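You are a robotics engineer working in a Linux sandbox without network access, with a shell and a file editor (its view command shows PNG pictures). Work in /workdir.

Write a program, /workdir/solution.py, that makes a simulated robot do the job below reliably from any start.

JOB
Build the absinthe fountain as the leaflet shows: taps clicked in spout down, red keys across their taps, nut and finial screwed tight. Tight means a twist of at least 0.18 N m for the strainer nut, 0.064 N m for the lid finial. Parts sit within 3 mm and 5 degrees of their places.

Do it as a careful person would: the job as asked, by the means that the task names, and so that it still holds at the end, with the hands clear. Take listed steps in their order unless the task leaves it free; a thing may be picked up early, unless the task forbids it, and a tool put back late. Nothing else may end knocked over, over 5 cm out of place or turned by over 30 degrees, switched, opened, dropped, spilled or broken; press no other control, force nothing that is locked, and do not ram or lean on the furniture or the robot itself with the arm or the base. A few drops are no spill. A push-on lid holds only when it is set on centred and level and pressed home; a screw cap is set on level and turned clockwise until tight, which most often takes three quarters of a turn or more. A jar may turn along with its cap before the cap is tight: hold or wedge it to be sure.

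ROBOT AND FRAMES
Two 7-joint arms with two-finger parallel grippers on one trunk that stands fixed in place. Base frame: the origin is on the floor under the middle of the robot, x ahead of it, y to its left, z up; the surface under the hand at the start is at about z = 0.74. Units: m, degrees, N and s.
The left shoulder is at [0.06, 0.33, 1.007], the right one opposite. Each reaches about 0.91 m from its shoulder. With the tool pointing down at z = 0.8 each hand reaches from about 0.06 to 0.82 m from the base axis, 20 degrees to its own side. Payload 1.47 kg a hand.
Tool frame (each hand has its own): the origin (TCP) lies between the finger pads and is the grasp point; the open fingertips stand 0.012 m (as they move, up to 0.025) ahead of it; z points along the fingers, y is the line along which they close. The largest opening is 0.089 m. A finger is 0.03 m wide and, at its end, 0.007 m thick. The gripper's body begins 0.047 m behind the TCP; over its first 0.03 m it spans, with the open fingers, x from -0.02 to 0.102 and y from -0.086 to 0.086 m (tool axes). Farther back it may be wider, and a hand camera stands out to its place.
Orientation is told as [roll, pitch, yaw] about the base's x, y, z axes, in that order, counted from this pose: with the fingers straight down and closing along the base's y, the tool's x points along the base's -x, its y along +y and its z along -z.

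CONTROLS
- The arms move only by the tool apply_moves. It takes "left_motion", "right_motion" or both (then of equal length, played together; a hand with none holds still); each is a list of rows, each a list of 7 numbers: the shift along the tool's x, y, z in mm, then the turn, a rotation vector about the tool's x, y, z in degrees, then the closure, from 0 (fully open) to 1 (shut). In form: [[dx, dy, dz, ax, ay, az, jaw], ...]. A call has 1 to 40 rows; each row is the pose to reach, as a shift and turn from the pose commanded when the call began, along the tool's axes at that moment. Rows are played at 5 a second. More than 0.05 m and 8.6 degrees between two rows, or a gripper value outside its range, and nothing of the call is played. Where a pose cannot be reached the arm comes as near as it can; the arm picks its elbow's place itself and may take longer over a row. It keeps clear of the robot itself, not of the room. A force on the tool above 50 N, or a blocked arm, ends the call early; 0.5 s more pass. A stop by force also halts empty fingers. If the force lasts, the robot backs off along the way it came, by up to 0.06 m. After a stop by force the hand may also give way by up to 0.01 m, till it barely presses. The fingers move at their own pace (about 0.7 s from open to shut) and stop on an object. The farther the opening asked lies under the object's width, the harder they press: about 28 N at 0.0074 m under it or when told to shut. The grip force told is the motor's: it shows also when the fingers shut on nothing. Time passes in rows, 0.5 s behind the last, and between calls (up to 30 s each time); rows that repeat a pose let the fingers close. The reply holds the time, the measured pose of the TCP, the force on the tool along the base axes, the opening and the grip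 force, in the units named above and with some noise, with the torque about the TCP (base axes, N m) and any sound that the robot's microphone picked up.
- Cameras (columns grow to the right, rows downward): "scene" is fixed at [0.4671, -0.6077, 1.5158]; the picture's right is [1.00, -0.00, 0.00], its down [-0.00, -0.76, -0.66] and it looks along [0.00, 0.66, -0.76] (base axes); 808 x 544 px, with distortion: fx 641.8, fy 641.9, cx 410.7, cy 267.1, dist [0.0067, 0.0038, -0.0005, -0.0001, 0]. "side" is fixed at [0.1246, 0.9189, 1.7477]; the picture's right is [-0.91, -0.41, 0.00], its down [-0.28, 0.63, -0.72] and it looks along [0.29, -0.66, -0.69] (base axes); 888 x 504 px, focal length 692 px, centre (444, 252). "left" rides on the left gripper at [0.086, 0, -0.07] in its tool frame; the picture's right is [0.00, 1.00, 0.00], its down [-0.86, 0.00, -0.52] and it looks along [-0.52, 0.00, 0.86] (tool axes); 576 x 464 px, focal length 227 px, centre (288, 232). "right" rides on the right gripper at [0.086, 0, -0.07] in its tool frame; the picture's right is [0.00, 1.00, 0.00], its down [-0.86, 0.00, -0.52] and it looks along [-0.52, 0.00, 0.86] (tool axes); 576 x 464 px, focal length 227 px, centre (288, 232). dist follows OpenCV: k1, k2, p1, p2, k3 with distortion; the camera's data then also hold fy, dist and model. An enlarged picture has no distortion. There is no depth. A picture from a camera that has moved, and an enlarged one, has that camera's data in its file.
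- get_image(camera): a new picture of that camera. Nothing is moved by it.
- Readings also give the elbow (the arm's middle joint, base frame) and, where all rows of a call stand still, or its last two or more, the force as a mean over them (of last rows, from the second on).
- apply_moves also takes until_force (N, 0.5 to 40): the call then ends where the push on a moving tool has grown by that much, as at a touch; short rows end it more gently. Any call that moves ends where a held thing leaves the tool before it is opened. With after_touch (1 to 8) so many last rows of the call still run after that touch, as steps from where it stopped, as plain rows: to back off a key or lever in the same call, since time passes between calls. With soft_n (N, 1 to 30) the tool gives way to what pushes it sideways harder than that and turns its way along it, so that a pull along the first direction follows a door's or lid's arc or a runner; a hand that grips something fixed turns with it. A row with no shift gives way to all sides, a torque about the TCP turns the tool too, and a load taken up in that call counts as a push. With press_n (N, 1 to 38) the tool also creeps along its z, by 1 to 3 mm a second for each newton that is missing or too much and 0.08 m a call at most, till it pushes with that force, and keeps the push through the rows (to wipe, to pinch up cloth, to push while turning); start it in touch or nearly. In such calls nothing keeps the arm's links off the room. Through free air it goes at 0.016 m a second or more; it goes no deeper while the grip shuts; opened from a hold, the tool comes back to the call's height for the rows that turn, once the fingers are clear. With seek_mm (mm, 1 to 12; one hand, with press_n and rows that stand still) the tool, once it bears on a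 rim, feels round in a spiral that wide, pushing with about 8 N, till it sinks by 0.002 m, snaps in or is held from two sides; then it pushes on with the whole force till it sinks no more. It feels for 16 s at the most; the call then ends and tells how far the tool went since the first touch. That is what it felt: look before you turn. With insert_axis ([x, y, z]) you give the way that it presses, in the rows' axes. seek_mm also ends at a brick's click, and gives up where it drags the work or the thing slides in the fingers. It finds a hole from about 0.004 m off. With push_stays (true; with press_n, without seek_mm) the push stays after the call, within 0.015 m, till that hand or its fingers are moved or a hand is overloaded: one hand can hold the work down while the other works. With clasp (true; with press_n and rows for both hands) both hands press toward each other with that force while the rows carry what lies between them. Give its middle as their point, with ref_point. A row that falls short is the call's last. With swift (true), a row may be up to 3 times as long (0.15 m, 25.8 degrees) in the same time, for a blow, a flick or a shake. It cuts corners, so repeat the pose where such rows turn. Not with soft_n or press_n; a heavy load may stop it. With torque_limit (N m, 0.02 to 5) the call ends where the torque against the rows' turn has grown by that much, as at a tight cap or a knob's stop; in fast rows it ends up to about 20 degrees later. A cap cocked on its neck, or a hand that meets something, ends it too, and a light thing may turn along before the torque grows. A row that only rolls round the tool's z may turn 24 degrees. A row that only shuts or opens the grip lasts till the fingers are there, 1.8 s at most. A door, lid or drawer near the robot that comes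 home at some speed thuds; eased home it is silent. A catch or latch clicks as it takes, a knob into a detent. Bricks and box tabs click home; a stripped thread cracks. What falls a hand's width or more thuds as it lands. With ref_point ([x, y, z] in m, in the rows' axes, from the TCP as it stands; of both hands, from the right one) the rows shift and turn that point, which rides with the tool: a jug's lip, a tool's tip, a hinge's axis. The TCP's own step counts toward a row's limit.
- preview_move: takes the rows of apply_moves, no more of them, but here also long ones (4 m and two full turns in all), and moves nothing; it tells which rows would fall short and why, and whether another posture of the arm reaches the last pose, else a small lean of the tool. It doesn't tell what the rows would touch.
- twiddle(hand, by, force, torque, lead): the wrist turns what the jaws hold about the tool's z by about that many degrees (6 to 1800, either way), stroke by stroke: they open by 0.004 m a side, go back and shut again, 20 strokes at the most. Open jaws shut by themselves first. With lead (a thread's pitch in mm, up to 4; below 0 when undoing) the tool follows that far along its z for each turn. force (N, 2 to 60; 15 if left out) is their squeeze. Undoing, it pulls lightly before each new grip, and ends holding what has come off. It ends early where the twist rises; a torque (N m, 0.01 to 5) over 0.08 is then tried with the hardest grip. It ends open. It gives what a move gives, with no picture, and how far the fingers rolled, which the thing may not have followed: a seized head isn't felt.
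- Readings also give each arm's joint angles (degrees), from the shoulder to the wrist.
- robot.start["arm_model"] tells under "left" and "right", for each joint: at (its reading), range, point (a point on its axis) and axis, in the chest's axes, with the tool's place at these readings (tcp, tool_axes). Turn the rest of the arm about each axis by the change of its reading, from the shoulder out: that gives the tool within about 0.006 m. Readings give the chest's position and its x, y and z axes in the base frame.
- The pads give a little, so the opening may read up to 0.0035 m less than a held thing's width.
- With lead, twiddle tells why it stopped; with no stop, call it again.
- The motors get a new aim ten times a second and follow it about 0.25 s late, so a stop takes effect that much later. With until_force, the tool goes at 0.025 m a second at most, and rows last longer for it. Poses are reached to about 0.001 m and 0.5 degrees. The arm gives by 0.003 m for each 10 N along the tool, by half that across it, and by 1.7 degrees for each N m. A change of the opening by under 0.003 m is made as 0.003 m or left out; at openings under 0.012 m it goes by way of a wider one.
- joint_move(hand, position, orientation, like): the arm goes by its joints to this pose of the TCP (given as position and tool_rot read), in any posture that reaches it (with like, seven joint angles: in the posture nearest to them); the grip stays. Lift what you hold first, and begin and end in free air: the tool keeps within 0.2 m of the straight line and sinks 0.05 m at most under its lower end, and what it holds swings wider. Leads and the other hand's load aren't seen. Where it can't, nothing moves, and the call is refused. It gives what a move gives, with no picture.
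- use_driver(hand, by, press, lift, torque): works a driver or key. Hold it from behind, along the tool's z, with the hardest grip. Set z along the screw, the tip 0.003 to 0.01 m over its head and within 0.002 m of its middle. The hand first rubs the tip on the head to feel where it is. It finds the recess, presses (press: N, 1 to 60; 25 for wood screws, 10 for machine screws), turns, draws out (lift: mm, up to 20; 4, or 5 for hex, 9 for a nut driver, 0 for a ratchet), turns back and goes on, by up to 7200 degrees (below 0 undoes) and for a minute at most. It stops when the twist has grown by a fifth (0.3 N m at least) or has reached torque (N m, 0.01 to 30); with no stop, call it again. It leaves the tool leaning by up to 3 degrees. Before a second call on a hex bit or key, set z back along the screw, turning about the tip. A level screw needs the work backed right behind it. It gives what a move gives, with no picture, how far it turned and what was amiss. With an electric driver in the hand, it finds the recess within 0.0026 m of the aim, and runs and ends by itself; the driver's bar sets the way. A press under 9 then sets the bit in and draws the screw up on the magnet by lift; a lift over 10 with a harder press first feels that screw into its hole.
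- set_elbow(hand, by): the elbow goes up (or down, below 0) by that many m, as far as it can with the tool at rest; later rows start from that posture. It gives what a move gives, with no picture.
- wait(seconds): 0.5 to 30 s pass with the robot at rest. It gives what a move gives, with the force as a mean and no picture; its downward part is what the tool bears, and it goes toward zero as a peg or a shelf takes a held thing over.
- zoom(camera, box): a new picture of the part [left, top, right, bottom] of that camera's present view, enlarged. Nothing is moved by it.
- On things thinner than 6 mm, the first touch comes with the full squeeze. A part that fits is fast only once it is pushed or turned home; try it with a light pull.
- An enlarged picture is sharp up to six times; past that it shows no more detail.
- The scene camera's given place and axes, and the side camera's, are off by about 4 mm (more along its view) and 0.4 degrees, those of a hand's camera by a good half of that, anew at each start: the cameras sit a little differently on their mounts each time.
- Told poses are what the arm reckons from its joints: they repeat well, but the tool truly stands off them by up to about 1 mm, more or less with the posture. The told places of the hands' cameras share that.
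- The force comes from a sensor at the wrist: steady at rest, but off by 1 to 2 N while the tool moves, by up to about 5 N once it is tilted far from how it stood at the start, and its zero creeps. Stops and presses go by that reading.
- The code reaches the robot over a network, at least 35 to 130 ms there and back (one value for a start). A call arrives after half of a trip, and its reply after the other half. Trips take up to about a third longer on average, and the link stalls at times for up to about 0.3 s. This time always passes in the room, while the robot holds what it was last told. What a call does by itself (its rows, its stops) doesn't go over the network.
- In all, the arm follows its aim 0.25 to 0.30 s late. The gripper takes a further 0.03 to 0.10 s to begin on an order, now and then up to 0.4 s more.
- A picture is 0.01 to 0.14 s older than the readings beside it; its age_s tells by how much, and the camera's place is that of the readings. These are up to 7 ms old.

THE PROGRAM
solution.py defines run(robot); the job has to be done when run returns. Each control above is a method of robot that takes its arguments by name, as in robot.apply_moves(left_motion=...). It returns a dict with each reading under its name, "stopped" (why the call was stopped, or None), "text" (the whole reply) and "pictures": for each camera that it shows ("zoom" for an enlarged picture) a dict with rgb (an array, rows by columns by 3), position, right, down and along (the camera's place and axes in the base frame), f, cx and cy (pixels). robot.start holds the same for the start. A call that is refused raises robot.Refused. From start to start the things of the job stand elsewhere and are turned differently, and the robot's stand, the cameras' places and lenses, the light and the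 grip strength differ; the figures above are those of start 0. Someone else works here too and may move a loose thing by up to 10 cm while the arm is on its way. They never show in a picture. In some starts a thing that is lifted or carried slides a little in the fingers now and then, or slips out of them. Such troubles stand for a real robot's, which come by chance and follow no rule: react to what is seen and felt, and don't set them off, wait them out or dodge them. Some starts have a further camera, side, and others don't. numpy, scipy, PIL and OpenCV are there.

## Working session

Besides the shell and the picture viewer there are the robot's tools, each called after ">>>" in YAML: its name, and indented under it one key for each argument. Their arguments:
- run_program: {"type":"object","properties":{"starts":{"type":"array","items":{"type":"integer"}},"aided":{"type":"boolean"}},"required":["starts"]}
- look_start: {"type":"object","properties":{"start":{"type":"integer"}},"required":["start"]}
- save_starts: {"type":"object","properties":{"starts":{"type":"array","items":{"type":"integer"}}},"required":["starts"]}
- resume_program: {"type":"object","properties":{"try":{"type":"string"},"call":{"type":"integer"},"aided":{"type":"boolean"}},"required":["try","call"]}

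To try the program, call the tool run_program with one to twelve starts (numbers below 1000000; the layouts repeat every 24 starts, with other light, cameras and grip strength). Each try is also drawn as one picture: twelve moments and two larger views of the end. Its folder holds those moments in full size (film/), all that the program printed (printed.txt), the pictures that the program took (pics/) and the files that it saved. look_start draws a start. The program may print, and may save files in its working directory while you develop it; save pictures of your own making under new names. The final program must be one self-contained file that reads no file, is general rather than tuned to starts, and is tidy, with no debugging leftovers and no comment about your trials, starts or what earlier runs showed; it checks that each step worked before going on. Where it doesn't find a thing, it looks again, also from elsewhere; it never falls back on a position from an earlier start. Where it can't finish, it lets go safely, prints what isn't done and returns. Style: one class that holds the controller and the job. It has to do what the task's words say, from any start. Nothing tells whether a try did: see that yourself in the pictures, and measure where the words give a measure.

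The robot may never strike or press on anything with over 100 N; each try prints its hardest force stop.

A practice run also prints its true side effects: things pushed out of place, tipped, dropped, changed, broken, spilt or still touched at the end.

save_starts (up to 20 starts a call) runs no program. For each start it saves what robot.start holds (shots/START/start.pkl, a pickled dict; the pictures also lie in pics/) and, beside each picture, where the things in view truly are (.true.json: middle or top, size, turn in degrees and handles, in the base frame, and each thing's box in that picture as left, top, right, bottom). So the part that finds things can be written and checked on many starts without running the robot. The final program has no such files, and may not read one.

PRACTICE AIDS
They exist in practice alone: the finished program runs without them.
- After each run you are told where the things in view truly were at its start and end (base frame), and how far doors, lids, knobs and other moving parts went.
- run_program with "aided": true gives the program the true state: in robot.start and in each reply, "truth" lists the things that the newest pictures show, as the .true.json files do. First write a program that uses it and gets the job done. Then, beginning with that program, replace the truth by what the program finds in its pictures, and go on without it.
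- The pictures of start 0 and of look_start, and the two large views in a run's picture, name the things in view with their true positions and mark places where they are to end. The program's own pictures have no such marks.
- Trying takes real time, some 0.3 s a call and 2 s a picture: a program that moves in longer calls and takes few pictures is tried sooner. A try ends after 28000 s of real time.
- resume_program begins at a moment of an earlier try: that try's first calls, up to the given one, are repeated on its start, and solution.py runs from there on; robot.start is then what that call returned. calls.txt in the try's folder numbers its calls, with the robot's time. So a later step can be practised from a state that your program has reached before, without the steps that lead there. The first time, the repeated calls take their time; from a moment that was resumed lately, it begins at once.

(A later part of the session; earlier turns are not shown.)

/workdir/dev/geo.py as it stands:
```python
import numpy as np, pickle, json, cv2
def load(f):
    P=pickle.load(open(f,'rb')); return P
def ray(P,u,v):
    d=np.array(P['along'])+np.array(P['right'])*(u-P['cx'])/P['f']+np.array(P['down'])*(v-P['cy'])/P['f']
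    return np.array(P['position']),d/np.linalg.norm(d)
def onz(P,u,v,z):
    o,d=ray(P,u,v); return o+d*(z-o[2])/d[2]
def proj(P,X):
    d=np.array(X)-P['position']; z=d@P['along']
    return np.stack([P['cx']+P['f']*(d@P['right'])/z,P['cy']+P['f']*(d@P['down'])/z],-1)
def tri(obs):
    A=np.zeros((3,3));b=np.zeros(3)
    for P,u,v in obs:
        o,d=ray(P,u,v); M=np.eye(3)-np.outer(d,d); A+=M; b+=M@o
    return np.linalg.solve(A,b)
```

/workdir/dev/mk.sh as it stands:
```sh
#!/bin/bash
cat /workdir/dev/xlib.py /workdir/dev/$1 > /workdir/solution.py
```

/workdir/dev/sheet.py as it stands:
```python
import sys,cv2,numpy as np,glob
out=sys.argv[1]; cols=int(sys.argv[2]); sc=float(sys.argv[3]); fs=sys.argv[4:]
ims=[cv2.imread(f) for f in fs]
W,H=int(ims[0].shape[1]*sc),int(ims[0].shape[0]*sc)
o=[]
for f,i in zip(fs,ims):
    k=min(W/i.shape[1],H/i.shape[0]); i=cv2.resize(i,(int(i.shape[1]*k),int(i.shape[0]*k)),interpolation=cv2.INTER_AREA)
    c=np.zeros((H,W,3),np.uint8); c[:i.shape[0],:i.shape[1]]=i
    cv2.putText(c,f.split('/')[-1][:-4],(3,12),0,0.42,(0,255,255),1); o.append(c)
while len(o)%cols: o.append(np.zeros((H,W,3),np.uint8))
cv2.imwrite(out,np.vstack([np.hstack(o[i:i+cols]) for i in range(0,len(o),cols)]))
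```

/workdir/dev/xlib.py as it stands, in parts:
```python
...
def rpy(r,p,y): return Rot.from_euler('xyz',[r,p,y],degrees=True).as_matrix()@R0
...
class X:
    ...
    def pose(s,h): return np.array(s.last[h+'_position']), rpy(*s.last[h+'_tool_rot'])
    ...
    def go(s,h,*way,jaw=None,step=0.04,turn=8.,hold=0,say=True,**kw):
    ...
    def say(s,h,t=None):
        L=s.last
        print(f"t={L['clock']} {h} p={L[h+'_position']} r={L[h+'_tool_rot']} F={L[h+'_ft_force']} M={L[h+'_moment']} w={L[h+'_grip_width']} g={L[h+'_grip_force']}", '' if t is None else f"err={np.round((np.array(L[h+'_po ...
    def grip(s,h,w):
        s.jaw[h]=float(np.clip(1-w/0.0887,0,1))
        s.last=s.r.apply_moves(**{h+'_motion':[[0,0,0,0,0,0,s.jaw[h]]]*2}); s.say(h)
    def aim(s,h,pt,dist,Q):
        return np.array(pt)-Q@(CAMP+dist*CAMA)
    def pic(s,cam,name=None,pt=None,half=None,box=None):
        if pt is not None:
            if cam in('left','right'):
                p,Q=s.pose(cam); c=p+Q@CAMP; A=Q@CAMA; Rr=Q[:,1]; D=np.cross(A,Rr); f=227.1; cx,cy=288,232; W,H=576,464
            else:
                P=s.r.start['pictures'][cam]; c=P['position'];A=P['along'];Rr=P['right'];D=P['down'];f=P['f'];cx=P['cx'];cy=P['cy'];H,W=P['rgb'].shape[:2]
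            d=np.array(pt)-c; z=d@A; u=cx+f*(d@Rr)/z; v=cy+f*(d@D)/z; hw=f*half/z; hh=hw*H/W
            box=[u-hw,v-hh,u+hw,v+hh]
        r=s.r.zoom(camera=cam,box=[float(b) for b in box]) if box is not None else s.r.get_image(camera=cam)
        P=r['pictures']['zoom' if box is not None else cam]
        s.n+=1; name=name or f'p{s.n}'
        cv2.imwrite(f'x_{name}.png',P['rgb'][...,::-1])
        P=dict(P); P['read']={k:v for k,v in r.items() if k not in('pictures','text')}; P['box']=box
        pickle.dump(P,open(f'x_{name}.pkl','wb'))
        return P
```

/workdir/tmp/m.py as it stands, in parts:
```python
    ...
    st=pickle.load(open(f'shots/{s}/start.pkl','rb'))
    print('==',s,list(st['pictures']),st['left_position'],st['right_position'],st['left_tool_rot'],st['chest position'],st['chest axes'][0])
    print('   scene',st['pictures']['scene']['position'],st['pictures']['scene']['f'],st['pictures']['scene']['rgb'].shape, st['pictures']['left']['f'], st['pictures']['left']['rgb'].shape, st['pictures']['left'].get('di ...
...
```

>>> run_program:
  starts: [0]

```text
start 0: the program ran to its end; ended at 22 s after 19 calls; force stops 0; side effects: none; picture: runs/006_start0/film.png
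truly, at the start (base frame, m): stem sleeve middle [0.747, 0.102, 0.79], turned -127.0 degrees; tap hub middle [0.734, -0.205, 0.755], turned 86.0 degrees; tap key middle [0.484, -0.231, 0.756], turned -24.0 degrees; tap key middle [0.375, -0.135, 0.756], turned 171.0 degrees; tap key middle [0.716, 0.025, 0.756], turned 16.0 degrees; tap key middle [0.496, 0.023, 0.756], turned -84.0 degrees; bowl seal middle [0.542, -0.246, 0.744], turned -179.0 degrees; fountain bowl middle [0.7, 0.233, 0.782], turned -132.0 degrees; fountain lid middle [0.547, 0.33, 0.765], turned 90.0 degrees; drip tap middle [0.418, 0.281, 0.761], turned -84.0 degrees; drip tap middle [0.424, 0.229, 0.761], turned -84.0 degrees; drip tap middle [0.429, 0.177, 0.761], turned -84.0 degrees; drip tap middle [0.434, 0.126, 0.761], turned -84.0 degrees; strainer nut middle [0.523, -0.067, 0.752], turned -173.0 degrees; lid finial middle [0.653, -0.169, 0.751], turned 165.0 degrees; tap holder middle [0.432, 0.204, 0.748], turned -84.0 degrees
truly, at the end (base frame, m): stem sleeve middle [0.747, 0.102, 0.79], turned -127.0 degrees; tap hub middle [0.734, -0.205, 0.755], turned 86.0 degrees; tap key middle [0.484, -0.231, 0.756], turned -24.0 degrees; tap key middle [0.375, -0.135, 0.756], turned 171.0 degrees; tap key middle [0.716, 0.025, 0.756], turned 16.0 degrees; tap key middle [0.496, 0.023, 0.756], turned -84.0 degrees; bowl seal middle [0.542, -0.246, 0.744], turned -179.0 degrees; fountain bowl middle [0.7, 0.233, 0.782], turned -132.0 degrees; fountain lid middle [0.547, 0.33, 0.765], turned 90.0 degrees; drip tap middle [0.418, 0.281, 0.761], turned -84.0 degrees; drip tap middle [0.424, 0.229, 0.761], turned -84.0 degrees; drip tap middle [0.429, 0.177, 0.761], turned -84.0 degrees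; drip tap middle [0.434, 0.126, 0.761], turned -84.0 degrees; strainer nut middle [0.523, -0.067, 0.752], turned -173.0 degrees; lid finial middle [0.653, -0.169, 0.751], turned 165.0 degrees; fountain foot middle [0.62, 0.04, 0.837], turned -90.0 degrees
t=1.1 left p=[0.45, 0.1999, 1.1005] r=[-0.1, 0.0, 0.0] F=[-0.4, -0.3, 0.2] M=[0.04, -0.06, 0.0] w=0.0887 g=0.0 err=[ 0.  -0.1  0.5]  
t=4.3 right p=[0.451, -0.1213, 1.1778] r=[4.2, -51.9, 75.8] F=[0.1, 0.3, -0.3] M=[-0.01, 0.05, 0.0] w=0.0887 g=0.0 err=[  1.  -25.6 -29. ]  
t=7.5 left p=[0.4497, 0.1992, 1.0995] r=[-0.2, -0.2, -78.2] F=[0.2, 0.2, 0.1] M=[-0.04, 0.04, 0.0] w=0.0887 g=0.2 err=[ 0.  -1.5 -0.4]  
t=9.3 left p=[0.4498, 0.1999, 1.0998] r=[-0.2, -0.2, -78.1] F=[0.1, 0.2, 0.1] M=[-0.04, 0.02, 0.0] w=0.0299 g=0.0   
t=11.0 left p=[0.4498, 0.1999, 1.0998] r=[-0.2, -0.2, -78.1] F=[0.2, 0.1, 0.1] M=[-0.03, 0.04, 0.0] w=0.0 g=23.2   
t=14.3 right p=[0.4202, -0.2493, 1.0996] r=[-0.3, 0.1, -0.1] F=[0.0, 0.1, 0.0] M=[-0.02, 0.01, 0.01] w=0.0887 g=0.0 err=[ 0.2  0.7 -0.4]  
t=18.2 left p=[0.5296, 0.0352, 0.7747] r=[0.4, 0.1, -0.1] F=[0.0, 0.2, 0.1] M=[-0.02, 0.0, 0.0] w=0.0 g=22.9 err=[-0.4  1.2 -0.3]  
t=20.0 left p=[0.5415, 0.0355, 0.7756] r=[0.4, 0.1, 0.0] F=[-0.2, 0.1, 0.1] M=[0.03, -0.02, 0.01] w=0.0 g=23.3 err=[-58.5   1.5   0.6] stopped in row 5 (left hand): the force on the tool changed by as much as was asked; the commanded pose now lies on the row's line, as far along as the tool got 
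t=22.2 left p=[0.4994, 0.0346, 0.9991] r=[0.2, -0.1, -0.1] F=[0.1, 0.2, -0.4] M=[-0.02, 0.02, 0.0] w=0.0 g=22.9 err=[-0.6  0.6 -0.9]
```

```bash
cd /workdir/runs/006_start0; python3 ../../dev/sheet.py ../../tmp/a.png 4 0.8 x_hand{0,1,2,3,4}.png x_own{0,1,2}.png
```

```text
(no output)
```

View /workdir/tmp/a.png

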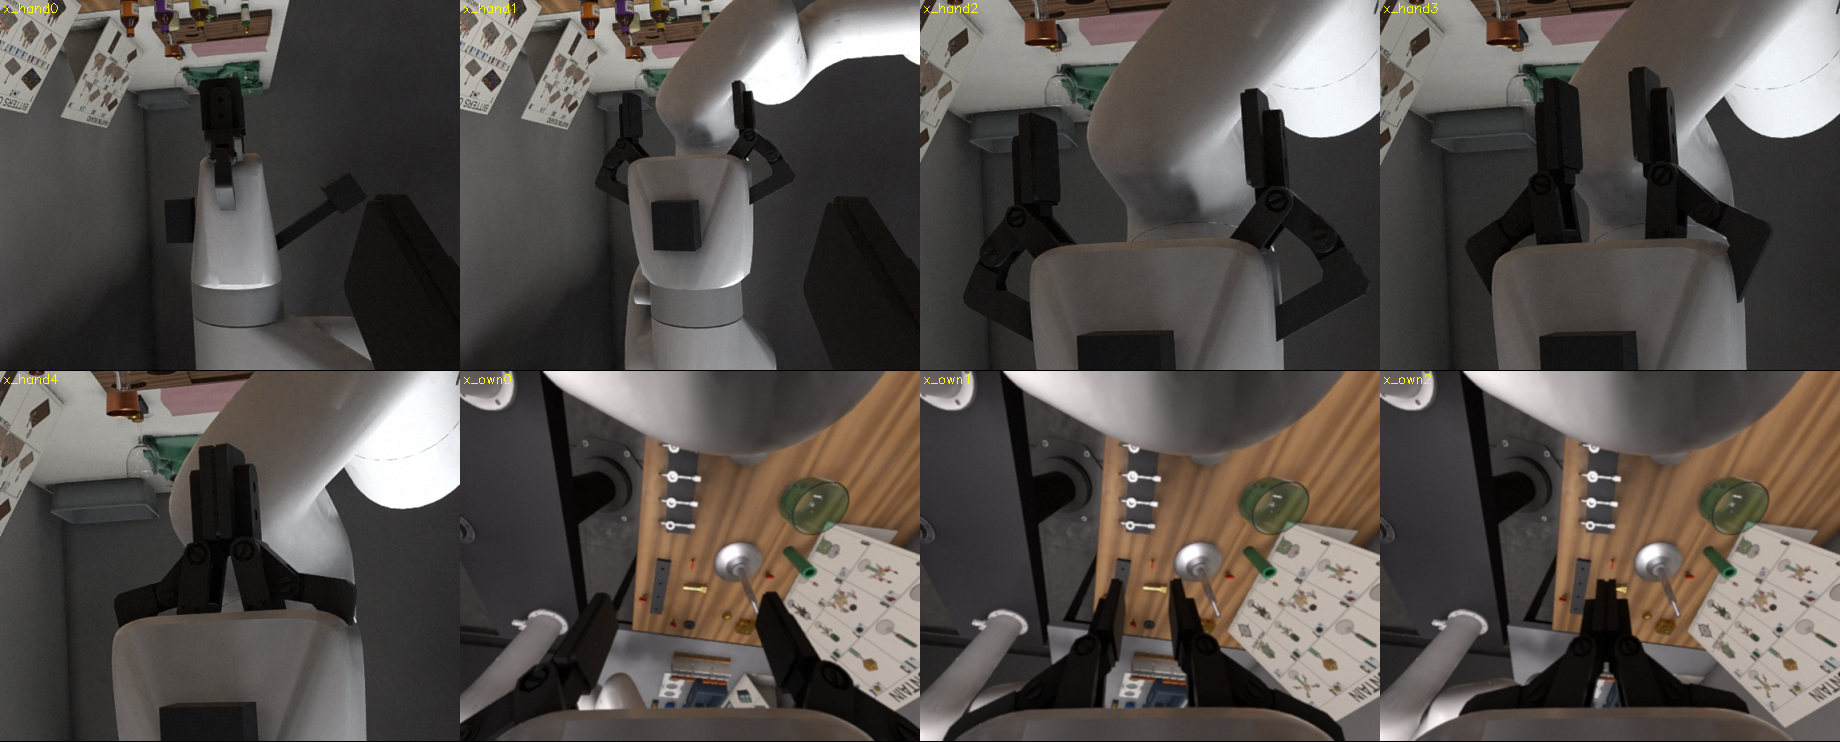

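```bash
cd /workdir; python3 - <<'E'
import sys; sys.path.insert(0,'/workdir/dev')
from geo import *
from xlib import rpy
np.set_printoptions(precision=1,suppress=True)
L=lambda n: load(f'/workdir/runs/006_start0/x_{n}.pkl')
def rep(n,ax,pts,x0,y0):
    P=L(n); p=np.array(P['read']['left_position']); Q=rpy(*P['read']['left_tool_rot'])
    out=[]
    for k,(u,v,*off) in pts.items():
        o,d=ray(P,(u-x0)/.8,(v-y0)/.8); o=Q.T@(o-p); d=Q.T@d; c=(off[0] if off else 0)/1000*np.sign(o[ax])
        out.append(f'{k}{(o+d*(c-o[ax])/d[ax])*1000}')
    print(n,' '.join(out))
rep('hand0',1,dict(cam0=(349,173),cam1=(367,193),cam2=(338,213),cam3=(321,188),br=(278,243),box0=(166,200,20),box1=(166,242,20),box2=(195,200,20),b0=(199,158,40),b1=(261,156,40),b2=(191,285),b3=(282,283),w0=(194,322),w1=(283,320),tip0=(202,81,50),tip1=(242,79,50)),0,0)
rep('hand1',0,dict(b0=(629,165,15),b1=(753,165,15),b2=(637,270,15),b3=(750,270,15),k0=(596,182),k1=(795,178),box0=(652,202,55),box1=(699,250,55),kn=(634,295),w0=(652,318),w1=(743,315)),460,0)
rep('hand2',0,dict(tip=(1241,91,15),tipo=(1258,89,15),back=(1275,113,12),back2=(1287,112,0),padend=(1247,183,15),piv=(1276,201,5),kn=(1368,290),kn2=(1352,255)),920,0)
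rep('hand3',0,dict(tip=(1628,70,15),tipo=(1645,68,15),back=(1664,91,12),back2=(1673,90,0),padend=(1633,160,15),piv=(1663,174,5),kn=(1773,228)),1380,0)
rep('hand4',0,dict(tip=(200,448,15),tipo=(233,446,15),back=(248,467,12),padend=(218,535,15),piv=(244,551,5),kn=(355,585)),0,371)
E
cat > dev/e4.py <<'E'
def run(robot):
    x=X(robot)
    F=np.array([0.62,0.04,0.74])
    x.grip('left',0.0)
    x.go('left',([0.53,0.04,1.0],rpy(0,0,0)),([0.53,0.04,0.775],None))
    x.go('left',([0.60,0.04,0.775],None),until_force=25,step=0.004)
    print(x.last['text'])
    x.go('left',([0.53,0.04,0.775],None),([0.5,0.04,1.0],None))
    x.go('left',([0.58,0.04,0.94],None))
    x.go('left',([0.62,0.04,0.94],None),until_force=25,step=0.002)
    x.pic('scene','f1',F+[0,0,.1],0.2)
    x.go('left',([0.58,0.04,0.94],None),step=0.005)
    x.go('left',([0.5,0.04,1.0],None))
    x.pic('left','f2')
    r=robot.preview_move(left_motion=[[-400,0,0,0,0,0,1]])
    print(r)
E
dev/mk.sh e4.py
```

```text
Traceback (most recent call last):
  File "<stdin>", line 13, in <module>
  File "<stdin>", line 7, in rep
KeyError: 'left_position'
```

>>> run_program:
  starts: [0]

```text
start 0: the program ran to its end; ended at 19 s after 11 calls; force stops 0; side effects: none; picture: runs/007_start0/film.png
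truly, at the start (base frame, m): stem sleeve middle [0.747, 0.102, 0.79], turned -127.0 degrees; tap hub middle [0.734, -0.205, 0.755], turned 86.0 degrees; tap key middle [0.484, -0.231, 0.756], turned -24.0 degrees; tap key middle [0.375, -0.135, 0.756], turned 171.0 degrees; tap key middle [0.716, 0.025, 0.756], turned 16.0 degrees; tap key middle [0.496, 0.023, 0.756], turned -84.0 degrees; bowl seal middle [0.542, -0.246, 0.744], turned -179.0 degrees; fountain bowl middle [0.7, 0.233, 0.782], turned -132.0 degrees; fountain lid middle [0.547, 0.33, 0.765], turned 90.0 degrees; drip tap middle [0.418, 0.281, 0.761], turned -84.0 degrees; drip tap middle [0.424, 0.229, 0.761], turned -84.0 degrees; drip tap middle [0.429, 0.177, 0.761], turned -84.0 degrees; drip tap middle [0.434, 0.126, 0.761], turned -84.0 degrees; strainer nut middle [0.523, -0.067, 0.752], turned -173.0 degrees; lid finial middle [0.653, -0.169, 0.751], turned 165.0 degrees; tap holder middle [0.432, 0.204, 0.748], turned -84.0 degrees
truly, at the end (base frame, m): stem sleeve middle [0.747, 0.102, 0.79], turned -127.0 degrees; tap hub middle [0.734, -0.205, 0.755], turned 86.0 degrees; tap key middle [0.484, -0.231, 0.756], turned -24.0 degrees; tap key middle [0.375, -0.135, 0.756], turned 171.0 degrees; tap key middle [0.716, 0.025, 0.756], turned 16.0 degrees; tap key middle [0.496, 0.023, 0.756], turned -84.0 degrees; bowl seal middle [0.542, -0.246, 0.744], turned -179.0 degrees; fountain bowl middle [0.7, 0.233, 0.782], turned -132.0 degrees; fountain lid middle [0.547, 0.33, 0.765], turned 90.0 degrees; drip tap middle [0.418, 0.281, 0.761], turned -84.0 degrees; drip tap middle [0.424, 0.229, 0.761], turned -84.0 degrees; drip tap middle [0.429, 0.177, 0.761], turned -84.0 degrees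; drip tap middle [0.434, 0.126, 0.761], turned -84.0 degrees; strainer nut middle [0.523, -0.067, 0.752], turned -173.0 degrees; lid finial middle [0.653, -0.169, 0.751], turned 165.0 degrees; fountain foot middle [0.626, 0.04, 0.837], turned -90.0 degrees
t=1.7 left p=[0.4228, 0.1883, 1.0294] r=[0.0, 0.0, 0.0] F=[0.0, 0.0, 0.0] M=[0.0, 0.0, 0.0] w=0.0 g=22.6   
t=4.6 left p=[0.5295, 0.04, 0.7745] r=[0.1, 0.1, 0.0] F=[-0.1, 0.0, -0.2] M=[0.0, -0.01, 0.02] w=0.0 g=23.1 err=[-0.5  0.  -0.5]  
t=7.0 left p=[0.5498, 0.0375, 0.7785] r=[0.2, 0.9, -0.1] F=[0.0, 0.0, 0.2] M=[-0.01, 0.0, 0.01] w=0.0 g=22.8 err=[-50.2  -2.5   3.5] stopped in row 9 (left hand): the force on the tool changed by as much as was asked; the commanded pose now lies on the row's line, as far along as the tool got 
clock: 7.0
left_position: [0.5498, 0.0375, 0.7785]
left_tool_rot: [0.2, 0.9, -0.1]
left_ft_force: [0.0, 0.0, 0.2]
left_moment: [-0.01, 0.0, 0.01]
left_grip_width: 0.0
left_grip_force: 22.8
left_joint angles: [38.0, 34.1, -8.1, 102.6, 6.8, 44.7, -153.8]
left_elbow: [0.2279, 0.2079, 1.221]
right_position: [0.4207, -0.1929, 1.0562]
right_tool_rot: [0.0, -0.1, 0.0]
right_ft_force: [-0.2, 0.1, 0.2]
right_moment: [-0.01, -0.02, 0.0]
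right_grip_width: 0.0887
right_grip_force: 0.1
right_joint angles: [81.6, -30.1, -47.7, 119.7, -22.0, 82.2, -138.8]
right_elbow: [0.081, -0.451, 1.278]
left joints allow a turn about the tool's z of: [60.0, -360.0]
chest position: [-0.0002, -0.0001, 1.0069]
chest axes: [[1.0, 0.0, 0.0001], [0.0, 1.0, 0.0], [-0.0001, 0.0, 1.0]]
stopped in row 9 (left hand): the force on the tool changed by as much as was asked; the commanded pose now lies on the row's line, as far along as the tool got
t=9.0 left p=[0.4994, 0.04, 0.9997] r=[0.3, 0.9, -0.1] F=[-0.1, -0.2, -0.4] M=[0.02, -0.01, 0.0] w=0.0 g=22.8 err=[-0.6  0.  -0.3]  
t=10.3 left p=[0.5806, 0.0398, 0.9401] r=[0.3, 1.0, -0.1] F=[-0.1, -0.3, 0.5] M=[0.04, -0.02, 0.0] w=0.0 g=22.4 err=[ 0.6 -0.2  0.1]  
t=14.9 left p=[0.6165, 0.038, 0.9422] r=[0.1, 1.1, -0.3] F=[-6.7, -0.3, 4.7] M=[0.0, 0.16, 0.0] w=0.0 g=22.0 err=[-3.5 -2.   2.2]  
t=17.4 left p=[0.583, 0.0418, 0.9381] r=[0.2, 0.9, -0.1] F=[-0.2, -0.4, -0.1] M=[0.06, -0.03, 0.0] w=0.0 g=22.1 err=[ 3.   1.8 -1.9]  
t=18.6 left p=[0.4996, 0.0407, 0.9991] r=[0.2, 0.8, -0.1] F=[0.2, 0.2, -0.1] M=[-0.03, 0.01, 0.0] w=0.0 g=22.8 err=[-0.4  0.7 -0.9]  
{'stopped': None, 'text': 'left hand would fall short: row 1 (row 1: the arm is stretched; short by 0.228 m and 0.0 degrees; no clear posture reaches the last pose from here)', 'left hand would fall short': 'row 1 (row 1: the arm is stretched; short by 0.228 m and 0.0 degrees; no clear posture reaches the last pose from here)', 'pictures': {}}
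```

```bash
cd /workdir; sed -i "s/P\['read'\]={k:v for k,v in r.items()/P['read']={k:v for k,v in s.last.items()/" dev/xlib.py; python3 - <<'E'
import sys; sys.path.insert(0,'/workdir/dev')
from geo import *
from xlib import rpy
np.set_printoptions(precision=0,suppress=True)
L=lambda n: load(f'/workdir/runs/006_start0/x_{n}.pkl')
def rep(n,ax,pts,x0,y0):
    P=L(n); p=np.array([.45,.1999,1.1]); Q=rpy(0,0,0) if n=='hand0' else rpy(-.2,-.2,-78.1)
    out=[]
    for k,(u,v,*off) in pts.items():
        o,d=ray(P,(u-x0)/.8,(v-y0)/.8); o=Q.T@(o-p); d=Q.T@d; c=(off[0] if off else 0)/1000*np.sign(o[ax])
        out.append(f'{k}{(o+d*(c-o[ax])/d[ax])*1000}')
    print(n,' '.join(out))
rep('hand0',1,dict(cam0=(349,173),cam1=(367,193),cam2=(338,213),cam3=(321,188),br=(278,243),box0=(166,200,20),box1=(166,242,20),box2=(195,200,20),b0=(199,158,40),b1=(261,156,40),b2=(191,285),b3=(282,283),w0=(194,322),w1=(283,320),tip0=(202,81,50),tip1=(242,79,50)),0,0)
rep('hand1',0,dict(b0=(629,165,15),b1=(753,165,15),b2=(637,270,15),b3=(750,270,15),k0=(596,182),k1=(795,178),box0=(652,202,55),box1=(699,250,55),kn=(634,295),w0=(652,318),w1=(743,315)),460,0)
rep('hand2',0,dict(tip=(1241,91,15),tipo=(1258,89,15),back=(1275,113,12),back2=(1287,112,0),padend=(1247,183,15),piv=(1276,201,5),kn=(1368,290),kn2=(1352,255)),920,0)
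rep('hand3',0,dict(tip=(1628,70,15),tipo=(1645,68,15),back=(1664,91,12),back2=(1673,90,0),padend=(1633,160,15),piv=(1663,174,5),kn=(1773,228)),1380,0)
rep('hand4',0,dict(tip=(200,448,15),tipo=(233,446,15),back=(248,467,12),padend=(218,535,15),piv=(244,551,5),kn=(355,585)),0,371)
s=load('/workdir/shots/0/start.pkl')
for h in('left','right'):
    m=s['arm_model'][h]; p=np.array(m['point']); a=np.array(m['axis']); t=np.array(m['tcp'])
    np.set_printoptions(precision=4)
    print(np.linalg.norm(p[3]-p[0]),np.linalg.norm(p[4]-p[3]),p[6]-p[5],t-p[6],np.linalg.norm(p[2]-p[1]),np.linalg.norm(p[3]-p[2]))
E
```

```text
hand0 cam0[ 99.   0. -64.] cam1[111.   0. -81.] cam2[ 87.   0. -97.] cam3[ 75.   0. -76.] br[  37.    0. -120.] box0[-54. -20. -80.] box1[ -55.  -20. -115.] box2[-29. -20. -81.] b0[-21. -40. -47.] b1[ 27. -40. -48.] b2[ -39.    0. -155.] b3[  38.    0. -153.] w0[ -38.    0. -185.] w1[  37.    0. -182.] tip0[-15. -50.  14.] tip1[ 17. -50.  13.]
hand1 b0[-15.  49. -50.] b1[-15. -57. -55.] b2[ -15.   46. -140.] b3[ -15.  -49. -136.] k0[  0.  89. -65.] k1[  0. -87. -66.] box0[-55.  15. -80.] box1[ -55.  -20. -115.] kn[   0.   55. -165.] w0[   0.   39. -184.] w1[   0.  -39. -175.]
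hand2 tip[-15. -45.  14.] tipo[-15. -52.  14.] back[-12. -58.   4.] back2[  0. -61.   6.] padend[-15. -45. -23.] piv[ -5. -55. -31.] kn[  0. -87. -68.] kn2[  0. -82. -54.]
hand3 tip[-15. -15.  26.] tipo[-15. -22.  26.] back[-12. -29.  16.] back2[  0. -30.  19.] padend[-15. -15. -12.] piv[ -5. -25. -17.] kn[  0. -67. -42.]
hand4 tip[-15.   6.  26.] tipo[-15.  -8.  25.] back[-12. -14.  16.] padend[-15.   0. -12.] piv[ -5.  -8. -19.] kn[  0. -52. -36.]
0.2976272332969549 0.35116884827672284 [ 0.0684 -0.0329 -0.097 ] [ 0.      0.     -0.1498] 0.29297339469651507 0.05248009146333492
0.2976308619750311 0.3511271564547521 [ 0.0573  0.0501 -0.0969] [ 0.0001  0.0001 -0.1498] 0.29297515253003964 0.05255863392440867
```

```bash
cd /workdir; cat >> dev/xlib.py <<'E'
def tip(w): return 0.012+math.sqrt(0.0547**2-(w/2-0.009)**2)-0.0416
def Qy(yaw,pitch=0): return rpy(0,pitch,yaw)
def at(pt,Q,d): return np.array(pt,float)-Q[:,2]*d
UP=np.array([0,0,1.]); TZ=0.74
def fine(x,h,p,Q=None):
    x.go(h,(p,Q),say=False); x.go(h,(p,Q),hold=1)
E
cat > dev/e5.py <<'E'
def run(robot):
    x=X(robot); F=np.array([0.620,0.040,0.74])
    # table touch
    x.grip('right',0.02)
    x.go('right',([0.56,-0.15,0.9],Qy(0)),([0.58,-0.15,0.78],None))
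    x.go('right',([0.58,-0.15,0.75],None),until_force=3,step=0.002)
    x.go('right',([0.56,-0.15,0.9],Qy(0)),([0.45,-0.3,1.05],Qy(0)),jaw=0)
    # sleeve
    Q=Qy(-20,-30); S=np.array([0.747,0.102,0.82]); g=at(S,Q,0.008)
    x.grip('left',0.06)
    x.go('left',([0.5,0.2,1.05],Q),(g+UP*0.15,Q),(g+UP*0.05,Q)); fine(x,'left',g,Q)
    x.grip('left',0); x.go('left',(g+UP*0.21,Q))
    x.pic('left','sl0')
    T=F+[0,0,0.08+0.2]; g=at(T,Q,0.008); fine(x,'left',g,Q)
    x.pic('left','sl1'); x.pic('scene','sl2',F+[0,0,0.2],0.08)
    x.go('left',(g-UP*0.17,Q),until_force=6,step=0.005)
    x.grip('left',0.06); x.go('left',(at(x.pose('left')[0],Q,0.06),Q),([0.45,0.3,1.08],Qy(0)))
    # hub
    Q=Qy(-4,-20); S=np.array([0.734,-0.205,0.755]); g=at(S,Q,0.011)+UP*0.004
    x.go('right',(g+UP*0.15,Q),(g+UP*0.05,Q)); fine(x,'right',g,Q)
    x.grip('right',0); x.go('right',(g+UP*0.21,Q))
    Q=Qy(0,-20);T=F+[0,0,0.015+0.2]; g=at(T,Q,0.011)+UP*0.004; fine(x,'right',g,Q)
    x.pic('right','hub1'); x.pic('scene','hub2',F+[0,0,0.2],0.08)
    x.go('right',(g-UP*0.07,Q),until_force=6,step=0.003)
    x.grip('right',0.089); x.go('right',(at(x.pose('right')[0],Q,0.06),Q))
    Q=Qy(0,-55); x.go('right',(x.aim('right',F+[0,0,0.15],0.22,Q),Q))
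    x.pic('right','hub3',F+[0,0,0.15],0.06)
    x.go('right',([0.45,-0.3,1.05],Qy(0)))
E
dev/mk.sh e5.py
```

```text
(no output)
```

>>> run_program:
  starts: [0]

```text
start 0: the program ran to its end; ended at 59 s after 33 calls; force stops 0; side effects: none; picture: runs/008_start0/film.png
truly, at the start (base frame, m): stem sleeve middle [0.747, 0.102, 0.79], turned -127.0 degrees; tap hub middle [0.734, -0.205, 0.755], turned 86.0 degrees; tap key middle [0.484, -0.231, 0.756], turned -24.0 degrees; tap key middle [0.375, -0.135, 0.756], turned 171.0 degrees; tap key middle [0.716, 0.025, 0.756], turned 16.0 degrees; tap key middle [0.496, 0.023, 0.756], turned -84.0 degrees; bowl seal middle [0.542, -0.246, 0.744], turned -179.0 degrees; fountain bowl middle [0.7, 0.233, 0.782], turned -132.0 degrees; fountain lid middle [0.547, 0.33, 0.765], turned 90.0 degrees; drip tap middle [0.418, 0.281, 0.761], turned -84.0 degrees; drip tap middle [0.424, 0.229, 0.761], turned -84.0 degrees; drip tap middle [0.429, 0.177, 0.761], turned -84.0 degrees; drip tap middle [0.434, 0.126, 0.761], turned -84.0 degrees; strainer nut middle [0.523, -0.067, 0.752], turned -173.0 degrees; lid finial middle [0.653, -0.169, 0.751], turned 165.0 degrees; tap holder middle [0.432, 0.204, 0.748], turned -84.0 degrees
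truly, at the end (base frame, m): stem sleeve middle [0.621, 0.04, 0.83], turned -126.0 degrees; tap hub middle [0.751, -0.213, 0.755], turned 58.0 degrees; tap key middle [0.484, -0.231, 0.756], turned -24.0 degrees; tap key middle [0.375, -0.135, 0.756], turned 171.0 degrees; tap key middle [0.716, 0.025, 0.756], turned 16.0 degrees; tap key middle [0.496, 0.023, 0.756], turned -84.0 degrees; bowl seal middle [0.542, -0.246, 0.744], turned -179.0 degrees; fountain bowl middle [0.7, 0.233, 0.782], turned -132.0 degrees; fountain lid middle [0.547, 0.33, 0.765], turned 90.0 degrees; drip tap middle [0.418, 0.281, 0.761], turned -84.0 degrees; drip tap middle [0.424, 0.229, 0.761], turned -84.0 degrees; drip tap middle [0.429, 0.177, 0.761], turned -84.0 degrees; drip tap middle [0.434, 0.126, 0.761], turned -84.0 degrees; strainer nut middle [0.523, -0.067, 0.752], turned -173.0 degrees; lid finial middle [0.653, -0.169, 0.751], turned 165.0 degrees; carrying post middle [0.42, 0.485, 0.825], turned 90.0 degrees
, -0.9] M=[0.08, -0.08, 0.06] w=0.0313 g=27.6   
t=20.8 left p=[0.7426, 0.1027, 1.0365] r=[-0.2, -29.8, -19.9] F=[0.2, -0.3, -2.1] M=[0.0, -0.05, 0.02] w=0.0313 g=27.8 err=[-0.6 -0.7 -0.4]  
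t=23.8 left p=[0.616, 0.0412, 1.0267] r=[-0.3, -30.0, -19.9] F=[0.0, -0.4, -2.7] M=[-0.01, -0.08, 0.01] w=0.0307 g=28.0 err=[-0.2 -0.2 -0.2]  
t=31.5 left p=[0.617, 0.0415, 0.8658] r=[0.0, -30.5, -20.0] F=[0.2, -0.3, -0.7] M=[0.03, -0.06, 0.03] w=0.0307 g=28.1 err=[0.8 0.1 8.9] stopped in row 34 (left hand): the force on the tool changed by as much as was asked; the commanded pose now lies on the row's line, as far along as the tool got 
t=32.7 left p=[0.6171, 0.0415, 0.8658] r=[0.0, -30.5, -20.0] F=[0.4, -0.3, -1.2] M=[0.0, -0.04, 0.02] w=0.0603 g=0.0   
t=35.6 left p=[0.4495, 0.2979, 1.0819] r=[0.1, -0.1, 0.2] F=[-0.1, -0.1, -0.2] M=[0.02, -0.01, 0.01] w=0.0603 g=0.1 err=[-0.5 -2.1  1.9]  
t=38.6 right p=[0.7308, -0.2042, 0.8195] r=[0.0, -19.9, -4.0] F=[0.2, 0.1, 0.2] M=[-0.01, 0.03, 0.0] w=0.0887 g=0.1 err=[0.6 0.5 0.2]  
t=40.9 right p=[0.7315, -0.2038, 0.769] r=[0.1, -20.1, -4.0] F=[0.1, 0.0, 0.0] M=[-0.01, 0.03, -0.01] w=0.0887 g=0.1 err=[ 1.3  0.9 -0.3]  
t=42.5 right p=[0.7314, -0.2043, 0.7691] r=[-0.1, -20.1, -3.9] F=[-0.6, -0.2, 0.0] M=[0.03, -0.06, 0.0] w=0.0539 g=28.0   
t=44.2 right p=[0.7303, -0.2047, 0.9203] r=[0.0, -19.8, -3.9] F=[0.2, 0.1, 0.0] M=[-0.01, 0.02, 0.0] w=0.0 g=21.9 err=[  0.1   0.  -59. ] stopped in row 5 (right hand): the held thing left the tool; the commanded pose is now the measured one 
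t=48.9 right p=[0.6152, 0.0404, 0.9685] r=[0.1, -20.0, -0.1] F=[0.2, 0.0, -0.1] M=[0.01, 0.04, 0.01] w=0.0 g=22.8 err=[-1.   0.4 -0.8]  
t=51.1 right p=[0.6154, 0.0413, 0.9596] r=[0.1, -19.9, -0.1] F=[-0.5, 0.0, 0.6] M=[-0.05, 0.03, -0.01] w=0.0 g=22.3 err=[-0.8  1.3 60.3] stopped in row 6 (right hand): the force on the tool changed by as much as was asked; the commanded pose now lies on the row's line, as far along as the tool got 
t=52.7 right p=[0.6156, 0.0409, 0.9598] r=[0.1, -19.9, -0.1] F=[0.0, 0.2, 0.1] M=[-0.02, 0.01, 0.0] w=0.0887 g=0.0   
t=53.8 right p=[0.5947, 0.0406, 1.0156] r=[-0.3, -20.0, 0.1] F=[0.4, 0.0, -0.2] M=[0.0, 0.05, 0.0] w=0.0887 g=0.1 err=[-0.4 -0.3 -0.6]  
t=55.8 right p=[0.5067, 0.0403, 0.9351] r=[-0.2, -55.1, 0.2] F=[0.2, 0.1, 0.0] M=[0.0, 0.02, 0.0] w=0.0887 g=0.0 err=[-0.5  0.3 -0. ]  
t=58.7 right p=[0.4507, -0.3001, 1.0488] r=[0.5, 0.0, 0.2] F=[0.0, 0.1, 0.2] M=[-0.02, -0.01, 0.01] w=0.0887 g=0.1 err=[ 0.7 -0.1 -1.2]
```

```bash
cd /workdir/runs/008_start0; head -8 printed.txt | cut -c1-260; cat calls.txt | tr '\n' ';'; python3 ../../dev/sheet.py ../../tmp/a.png 3 0.9 x_sl{0,1,2}.png x_hub{1,2,3}.png
```

```text
t=1.7 right p=[0.4206, -0.1931, 1.0561] r=[0.0, -0.1, 0.0] F=[0.0, 0.0, 0.0] M=[0.0, 0.0, 0.0] w=0.02 g=0.1   
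t=4.4 right p=[0.5795, -0.1494, 0.7806] r=[0.0, 0.0, 0.0] F=[0.1, 0.2, 0.1] M=[-0.02, 0.01, 0.0] w=0.02 g=0.0 err=[-0.5  0.6  0.6]  
t=6.9 right p=[0.5798, -0.1493, 0.7657] r=[0.0, 0.0, 0.0] F=[0.0, -0.1, 0.2] M=[0.01, -0.01, 0.01] w=0.02 g=0.1 err=[-0.2  0.7 15.7] stopped in row 10 (right hand): the force on the tool changed by as much as was asked; the commanded pose now lies on the row's
t=9.7 right p=[0.4499, -0.3009, 1.0497] r=[0.2, 0.1, 0.0] F=[0.2, 0.1, 0.0] M=[0.0, 0.03, 0.0] w=0.0887 g=0.1 err=[-0.1 -0.9 -0.3]  
t=11.2 left p=[0.4227, 0.188, 1.0295] r=[0.0, 0.0, 0.0] F=[-0.1, -0.5, -0.1] M=[0.07, -0.01, 0.0] w=0.06 g=0.1   
t=15.4 left p=[0.7433, 0.1035, 0.8762] r=[-0.1, -29.8, -19.9] F=[0.0, -0.1, -1.1] M=[-0.02, -0.06, 0.02] w=0.06 g=0.1 err=[ 0.1  0.1 -0.7]  
t=17.5 left p=[0.7437, 0.1042, 0.8258] r=[-0.1, -29.9, -19.9] F=[-0.4, -0.9, -1.1] M=[0.07, -0.11, 0.07] w=0.06 g=0.1 err=[ 0.5  0.8 -1.1]  
t=19.0 left p=[0.7437, 0.1039, 0.826] r=[-0.1, -29.9, -20.0] F=[-0.4, -0.7, -0.9] M=[0.08, -0.08, 0.06] w=0.0313 g=27.6   
1 1.7 s apply_moves;2 4.4 s apply_moves;3 6.9 s apply_moves;4 9.7 s apply_moves;5 11.2 s apply_moves;6 15.4 s apply_moves;7 16.5 s apply_moves;8 17.5 s apply_moves;9 19.0 s apply_moves;10 20.8 s apply_moves;11 20.9 s get_image;12 22.6 s apply_moves;13 23.8 s apply_moves;14 23.9 s get_image;15 24.0 s zoom;16 31.5 s apply_moves;17 32.7 s apply_moves;18 35.6 s apply_moves;19 38.6 s apply_moves;20 39.8 s apply_moves;21 40.9 s apply_moves;22 42.5 s apply_moves;23 44.2 s apply_moves;24 47.1 s apply_moves;25 48.9 s apply_moves;26 49.0 s get_image;27 49.1 s zoom;28 51.1 s apply_moves;29 52.7 s apply_moves;30 53.8 s apply_moves;31 55.8 s apply_moves;32 55.9 s zoom;33 58.7 s apply_moves;
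```

View /workdir/tmp/a.png

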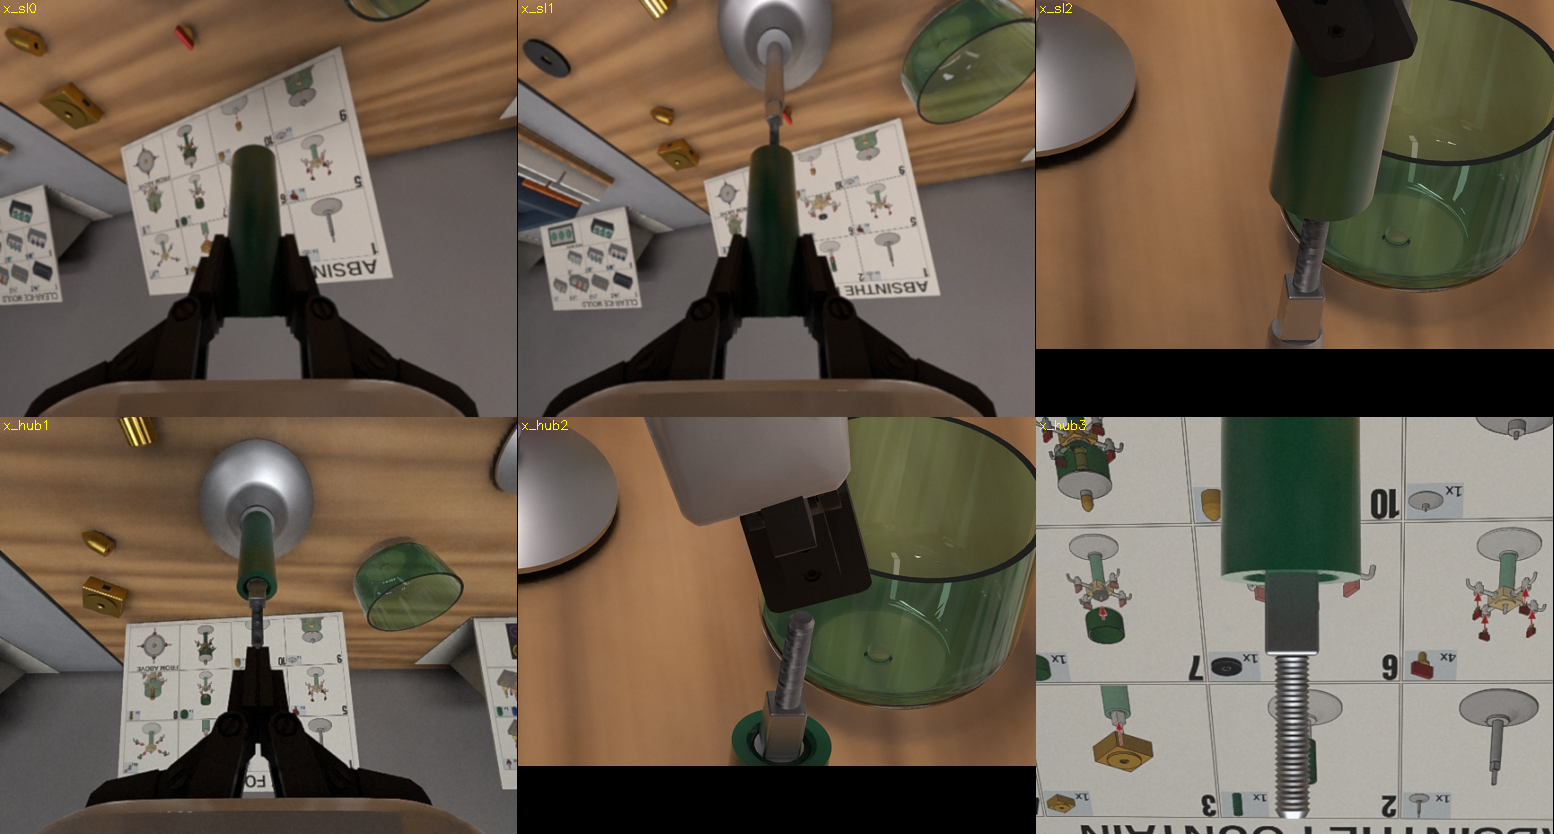

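```bash
cd /workdir; cat > dev/e6.py <<'E'
def run(robot):
    x=X(robot); F=np.array([0.620,0.040,0.74])
    p,Q=x.pose('right')
    for i,dz in enumerate([0.01,0.02,0.04,0.06,0.09,0.12,0.16,0.2]):
        x.go('right',(p+UP*dz,Q),step=0.01,hold=2)
        x.pic('right',f'l{i}')
        if x.last['stopped']: print(x.last['text']); break
E
dev/mk.sh e6.py
```

```text
(no output)
```

>>> resume_program:
  try: "008_start0"
  call: 22

```text
start 0: the program ran to its end; ended at 49 s after 8 calls; force stops 0; side effects: none; picture: runs/009_start0/film.png
truly, at the start (base frame, m): stem sleeve middle [0.747, 0.102, 0.79], turned -127.0 degrees; tap hub middle [0.734, -0.205, 0.755], turned 86.0 degrees; tap key middle [0.484, -0.231, 0.756], turned -24.0 degrees; tap key middle [0.375, -0.135, 0.756], turned 171.0 degrees; tap key middle [0.716, 0.025, 0.756], turned 16.0 degrees; tap key middle [0.496, 0.023, 0.756], turned -84.0 degrees; bowl seal middle [0.542, -0.246, 0.744], turned -179.0 degrees; fountain bowl middle [0.7, 0.233, 0.782], turned -132.0 degrees; fountain lid middle [0.547, 0.33, 0.765], turned 90.0 degrees; drip tap middle [0.418, 0.281, 0.761], turned -84.0 degrees; drip tap middle [0.424, 0.229, 0.761], turned -84.0 degrees; drip tap middle [0.429, 0.177, 0.761], turned -84.0 degrees; drip tap middle [0.434, 0.126, 0.761], turned -84.0 degrees; strainer nut middle [0.523, -0.067, 0.752], turned -173.0 degrees; lid finial middle [0.653, -0.169, 0.751], turned 165.0 degrees; tap holder middle [0.432, 0.204, 0.748], turned -84.0 degrees
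truly, at the end (base frame, m): stem sleeve middle [0.621, 0.04, 0.83], turned -126.0 degrees; tap hub middle [0.737, -0.207, 0.755], turned 82.0 degrees; tap key middle [0.484, -0.231, 0.756], turned -24.0 degrees; tap key middle [0.375, -0.135, 0.756], turned 171.0 degrees; tap key middle [0.716, 0.025, 0.756], turned 16.0 degrees; tap key middle [0.496, 0.023, 0.756], turned -84.0 degrees; bowl seal middle [0.542, -0.246, 0.744], turned -179.0 degrees; fountain bowl middle [0.7, 0.233, 0.782], turned -132.0 degrees; fountain lid middle [0.547, 0.33, 0.765], turned 90.0 degrees; drip tap middle [0.418, 0.281, 0.761], turned -84.0 degrees; drip tap middle [0.424, 0.229, 0.761], turned -84.0 degrees; drip tap middle [0.429, 0.177, 0.761], turned -84.0 degrees; drip tap middle [0.434, 0.126, 0.761], turned -84.0 degrees; strainer nut middle [0.523, -0.067, 0.752], turned -173.0 degrees; lid finial middle [0.653, -0.169, 0.751], turned 165.0 degrees; leaflet middle [0.909, -0.004, 0.873], turned -86.0 degrees
t=44.0 right p=[0.7313, -0.2044, 0.7798] r=[-0.1, -20.1, -3.9] F=[-0.1, 0.0, -3.4] M=[0.0, -0.01, 0.0] w=0.0539 g=27.8 err=[0.1 0.1 0.7]  
t=45.4 right p=[0.7313, -0.2046, 0.7886] r=[-0.1, -20.1, -3.9] F=[0.0, 0.1, -3.4] M=[-0.01, 0.01, 0.0] w=0.0539 g=27.6 err=[ 0.1 -0.1 -0.5]  
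t=47.1 right p=[0.7305, -0.2038, 0.8089] r=[-0.1, -20.1, -3.9] F=[0.0, 0.4, -3.4] M=[-0.06, 0.01, -0.02] w=0.0539 g=27.8 err=[-0.7  0.7 -0.2]  
t=48.8 right p=[0.7318, -0.2043, 0.8295] r=[0.0, -20.3, -4.0] F=[0.2, 0.2, -0.2] M=[-0.04, 0.01, -0.01] w=0.0391 g=2.0 err=[0.6 0.2 0.4] stopped in row 5 (right hand): the held thing left the tool; the commanded pose is now the measured one 
clock: 48.8
left_position: [0.45, 0.2984, 1.0819]
left_tool_rot: [0.3, 0.2, 0.3]
left_ft_force: [0.2, -0.5, -0.1]
left_mean force: [0.07, -0.51, -0.03]
left_moment: [0.07, 0.03, 0.02]
left_grip_width: 0.0603
left_grip_force: 0.0
left_joint angles: [79.0, -36.0, -53.8, 113.4, -28.5, 90.1, -148.5]
left_elbow: [0.0732, 0.483, 1.262]
right_position: [0.7318, -0.2043, 0.8295]
right_tool_rot: [0.0, -20.3, -4.0]
right_ft_force: [0.2, 0.2, -0.2]
right_mean force: [0.07, 0.13, 0.13]
right_moment: [-0.04, 0.01, -0.01]
right_grip_width: 0.0391
right_grip_force: 2.0
right_joint angles: [17.7, 38.2, -7.3, 93.6, -2.5, 29.0, -161.3]
right_elbow: [0.274, -0.269, 1.205]
right joints allow a turn about the tool's z of: [360.0, -40.0]
chest position: [-0.0001, -0.0001, 1.0069]
chest axes: [[1.0, 0.0, 0.0], [0.0, 1.0, 0.0], [0.0, 0.0, 1.0]]
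stopped in row 5 (right hand): the held thing left the tool; the commanded pose is now the measured one
```

```bash
cd /workdir; sed -i "s/L\['stopped'\] or '', L.get('sound','')/(L['stopped'] or '')[:70], [l for l in L['text'].split('\\\\n')[19:] if not l.startswith(('chest','left','right','stopped in'))] or ''/" dev/xlib.py; cat > dev/e7.py <<'E'
def run(robot):
    x=X(robot); F=np.array([0.6205,0.040,0.74])
    x.grip('right',0.089)
    Q=Qy(-8,-20); S=np.array([0.737,-0.207,0.755]); g=at(S,Q,0.011)+UP*0.004
    x.go('right',(g+UP*0.05,Q)); fine(x,'right',g,Q)
    x.grip('right',0); x.go('right',(g+UP*0.21,Q),step=0.02)
    Q=Qy(0,-20);T=F+[0,0,0.015+0.2]; g=at(T,Q,0.011)+UP*0.004; fine(x,'right',g,Q)
    x.pic('right','hub1')
    x.go('right',(g-UP*0.07,Q),until_force=6,step=0.003)
    x.grip('right',0.089); x.go('right',(at(x.pose('right')[0],Q,0.06),Q))
    Q=Qy(0,-55); x.go('right',(x.aim('right',F+[0,0,0.15],0.22,Q),Q))
    x.pic('right','hub3',F+[0,0,0.15],0.06)
    x.go('right',([0.45,-0.3,1.05],Qy(0)))
    # tap
    a=np.array([math.cos(math.radians(6)),math.sin(math.radians(6)),0]); B=np.array([0.434,0.126,0.762])-a*0.015
    Q=Qy(6); g=B+UP*0.017
    x.grip('left',0.034)
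    x.go('left',(g+UP*0.1,Q),(g+UP*0.04,Q)); x.pic('left','t0',B+a*0.015,0.06); fine(x,'left',g,Q)
    x.grip('left',0); x.pic('left','t1');x.go('left',(g+UP*0.16,Q),step=0.015); x.pic('left','t2')
E
dev/mk.sh e7.py
```

```text
(no output)
```

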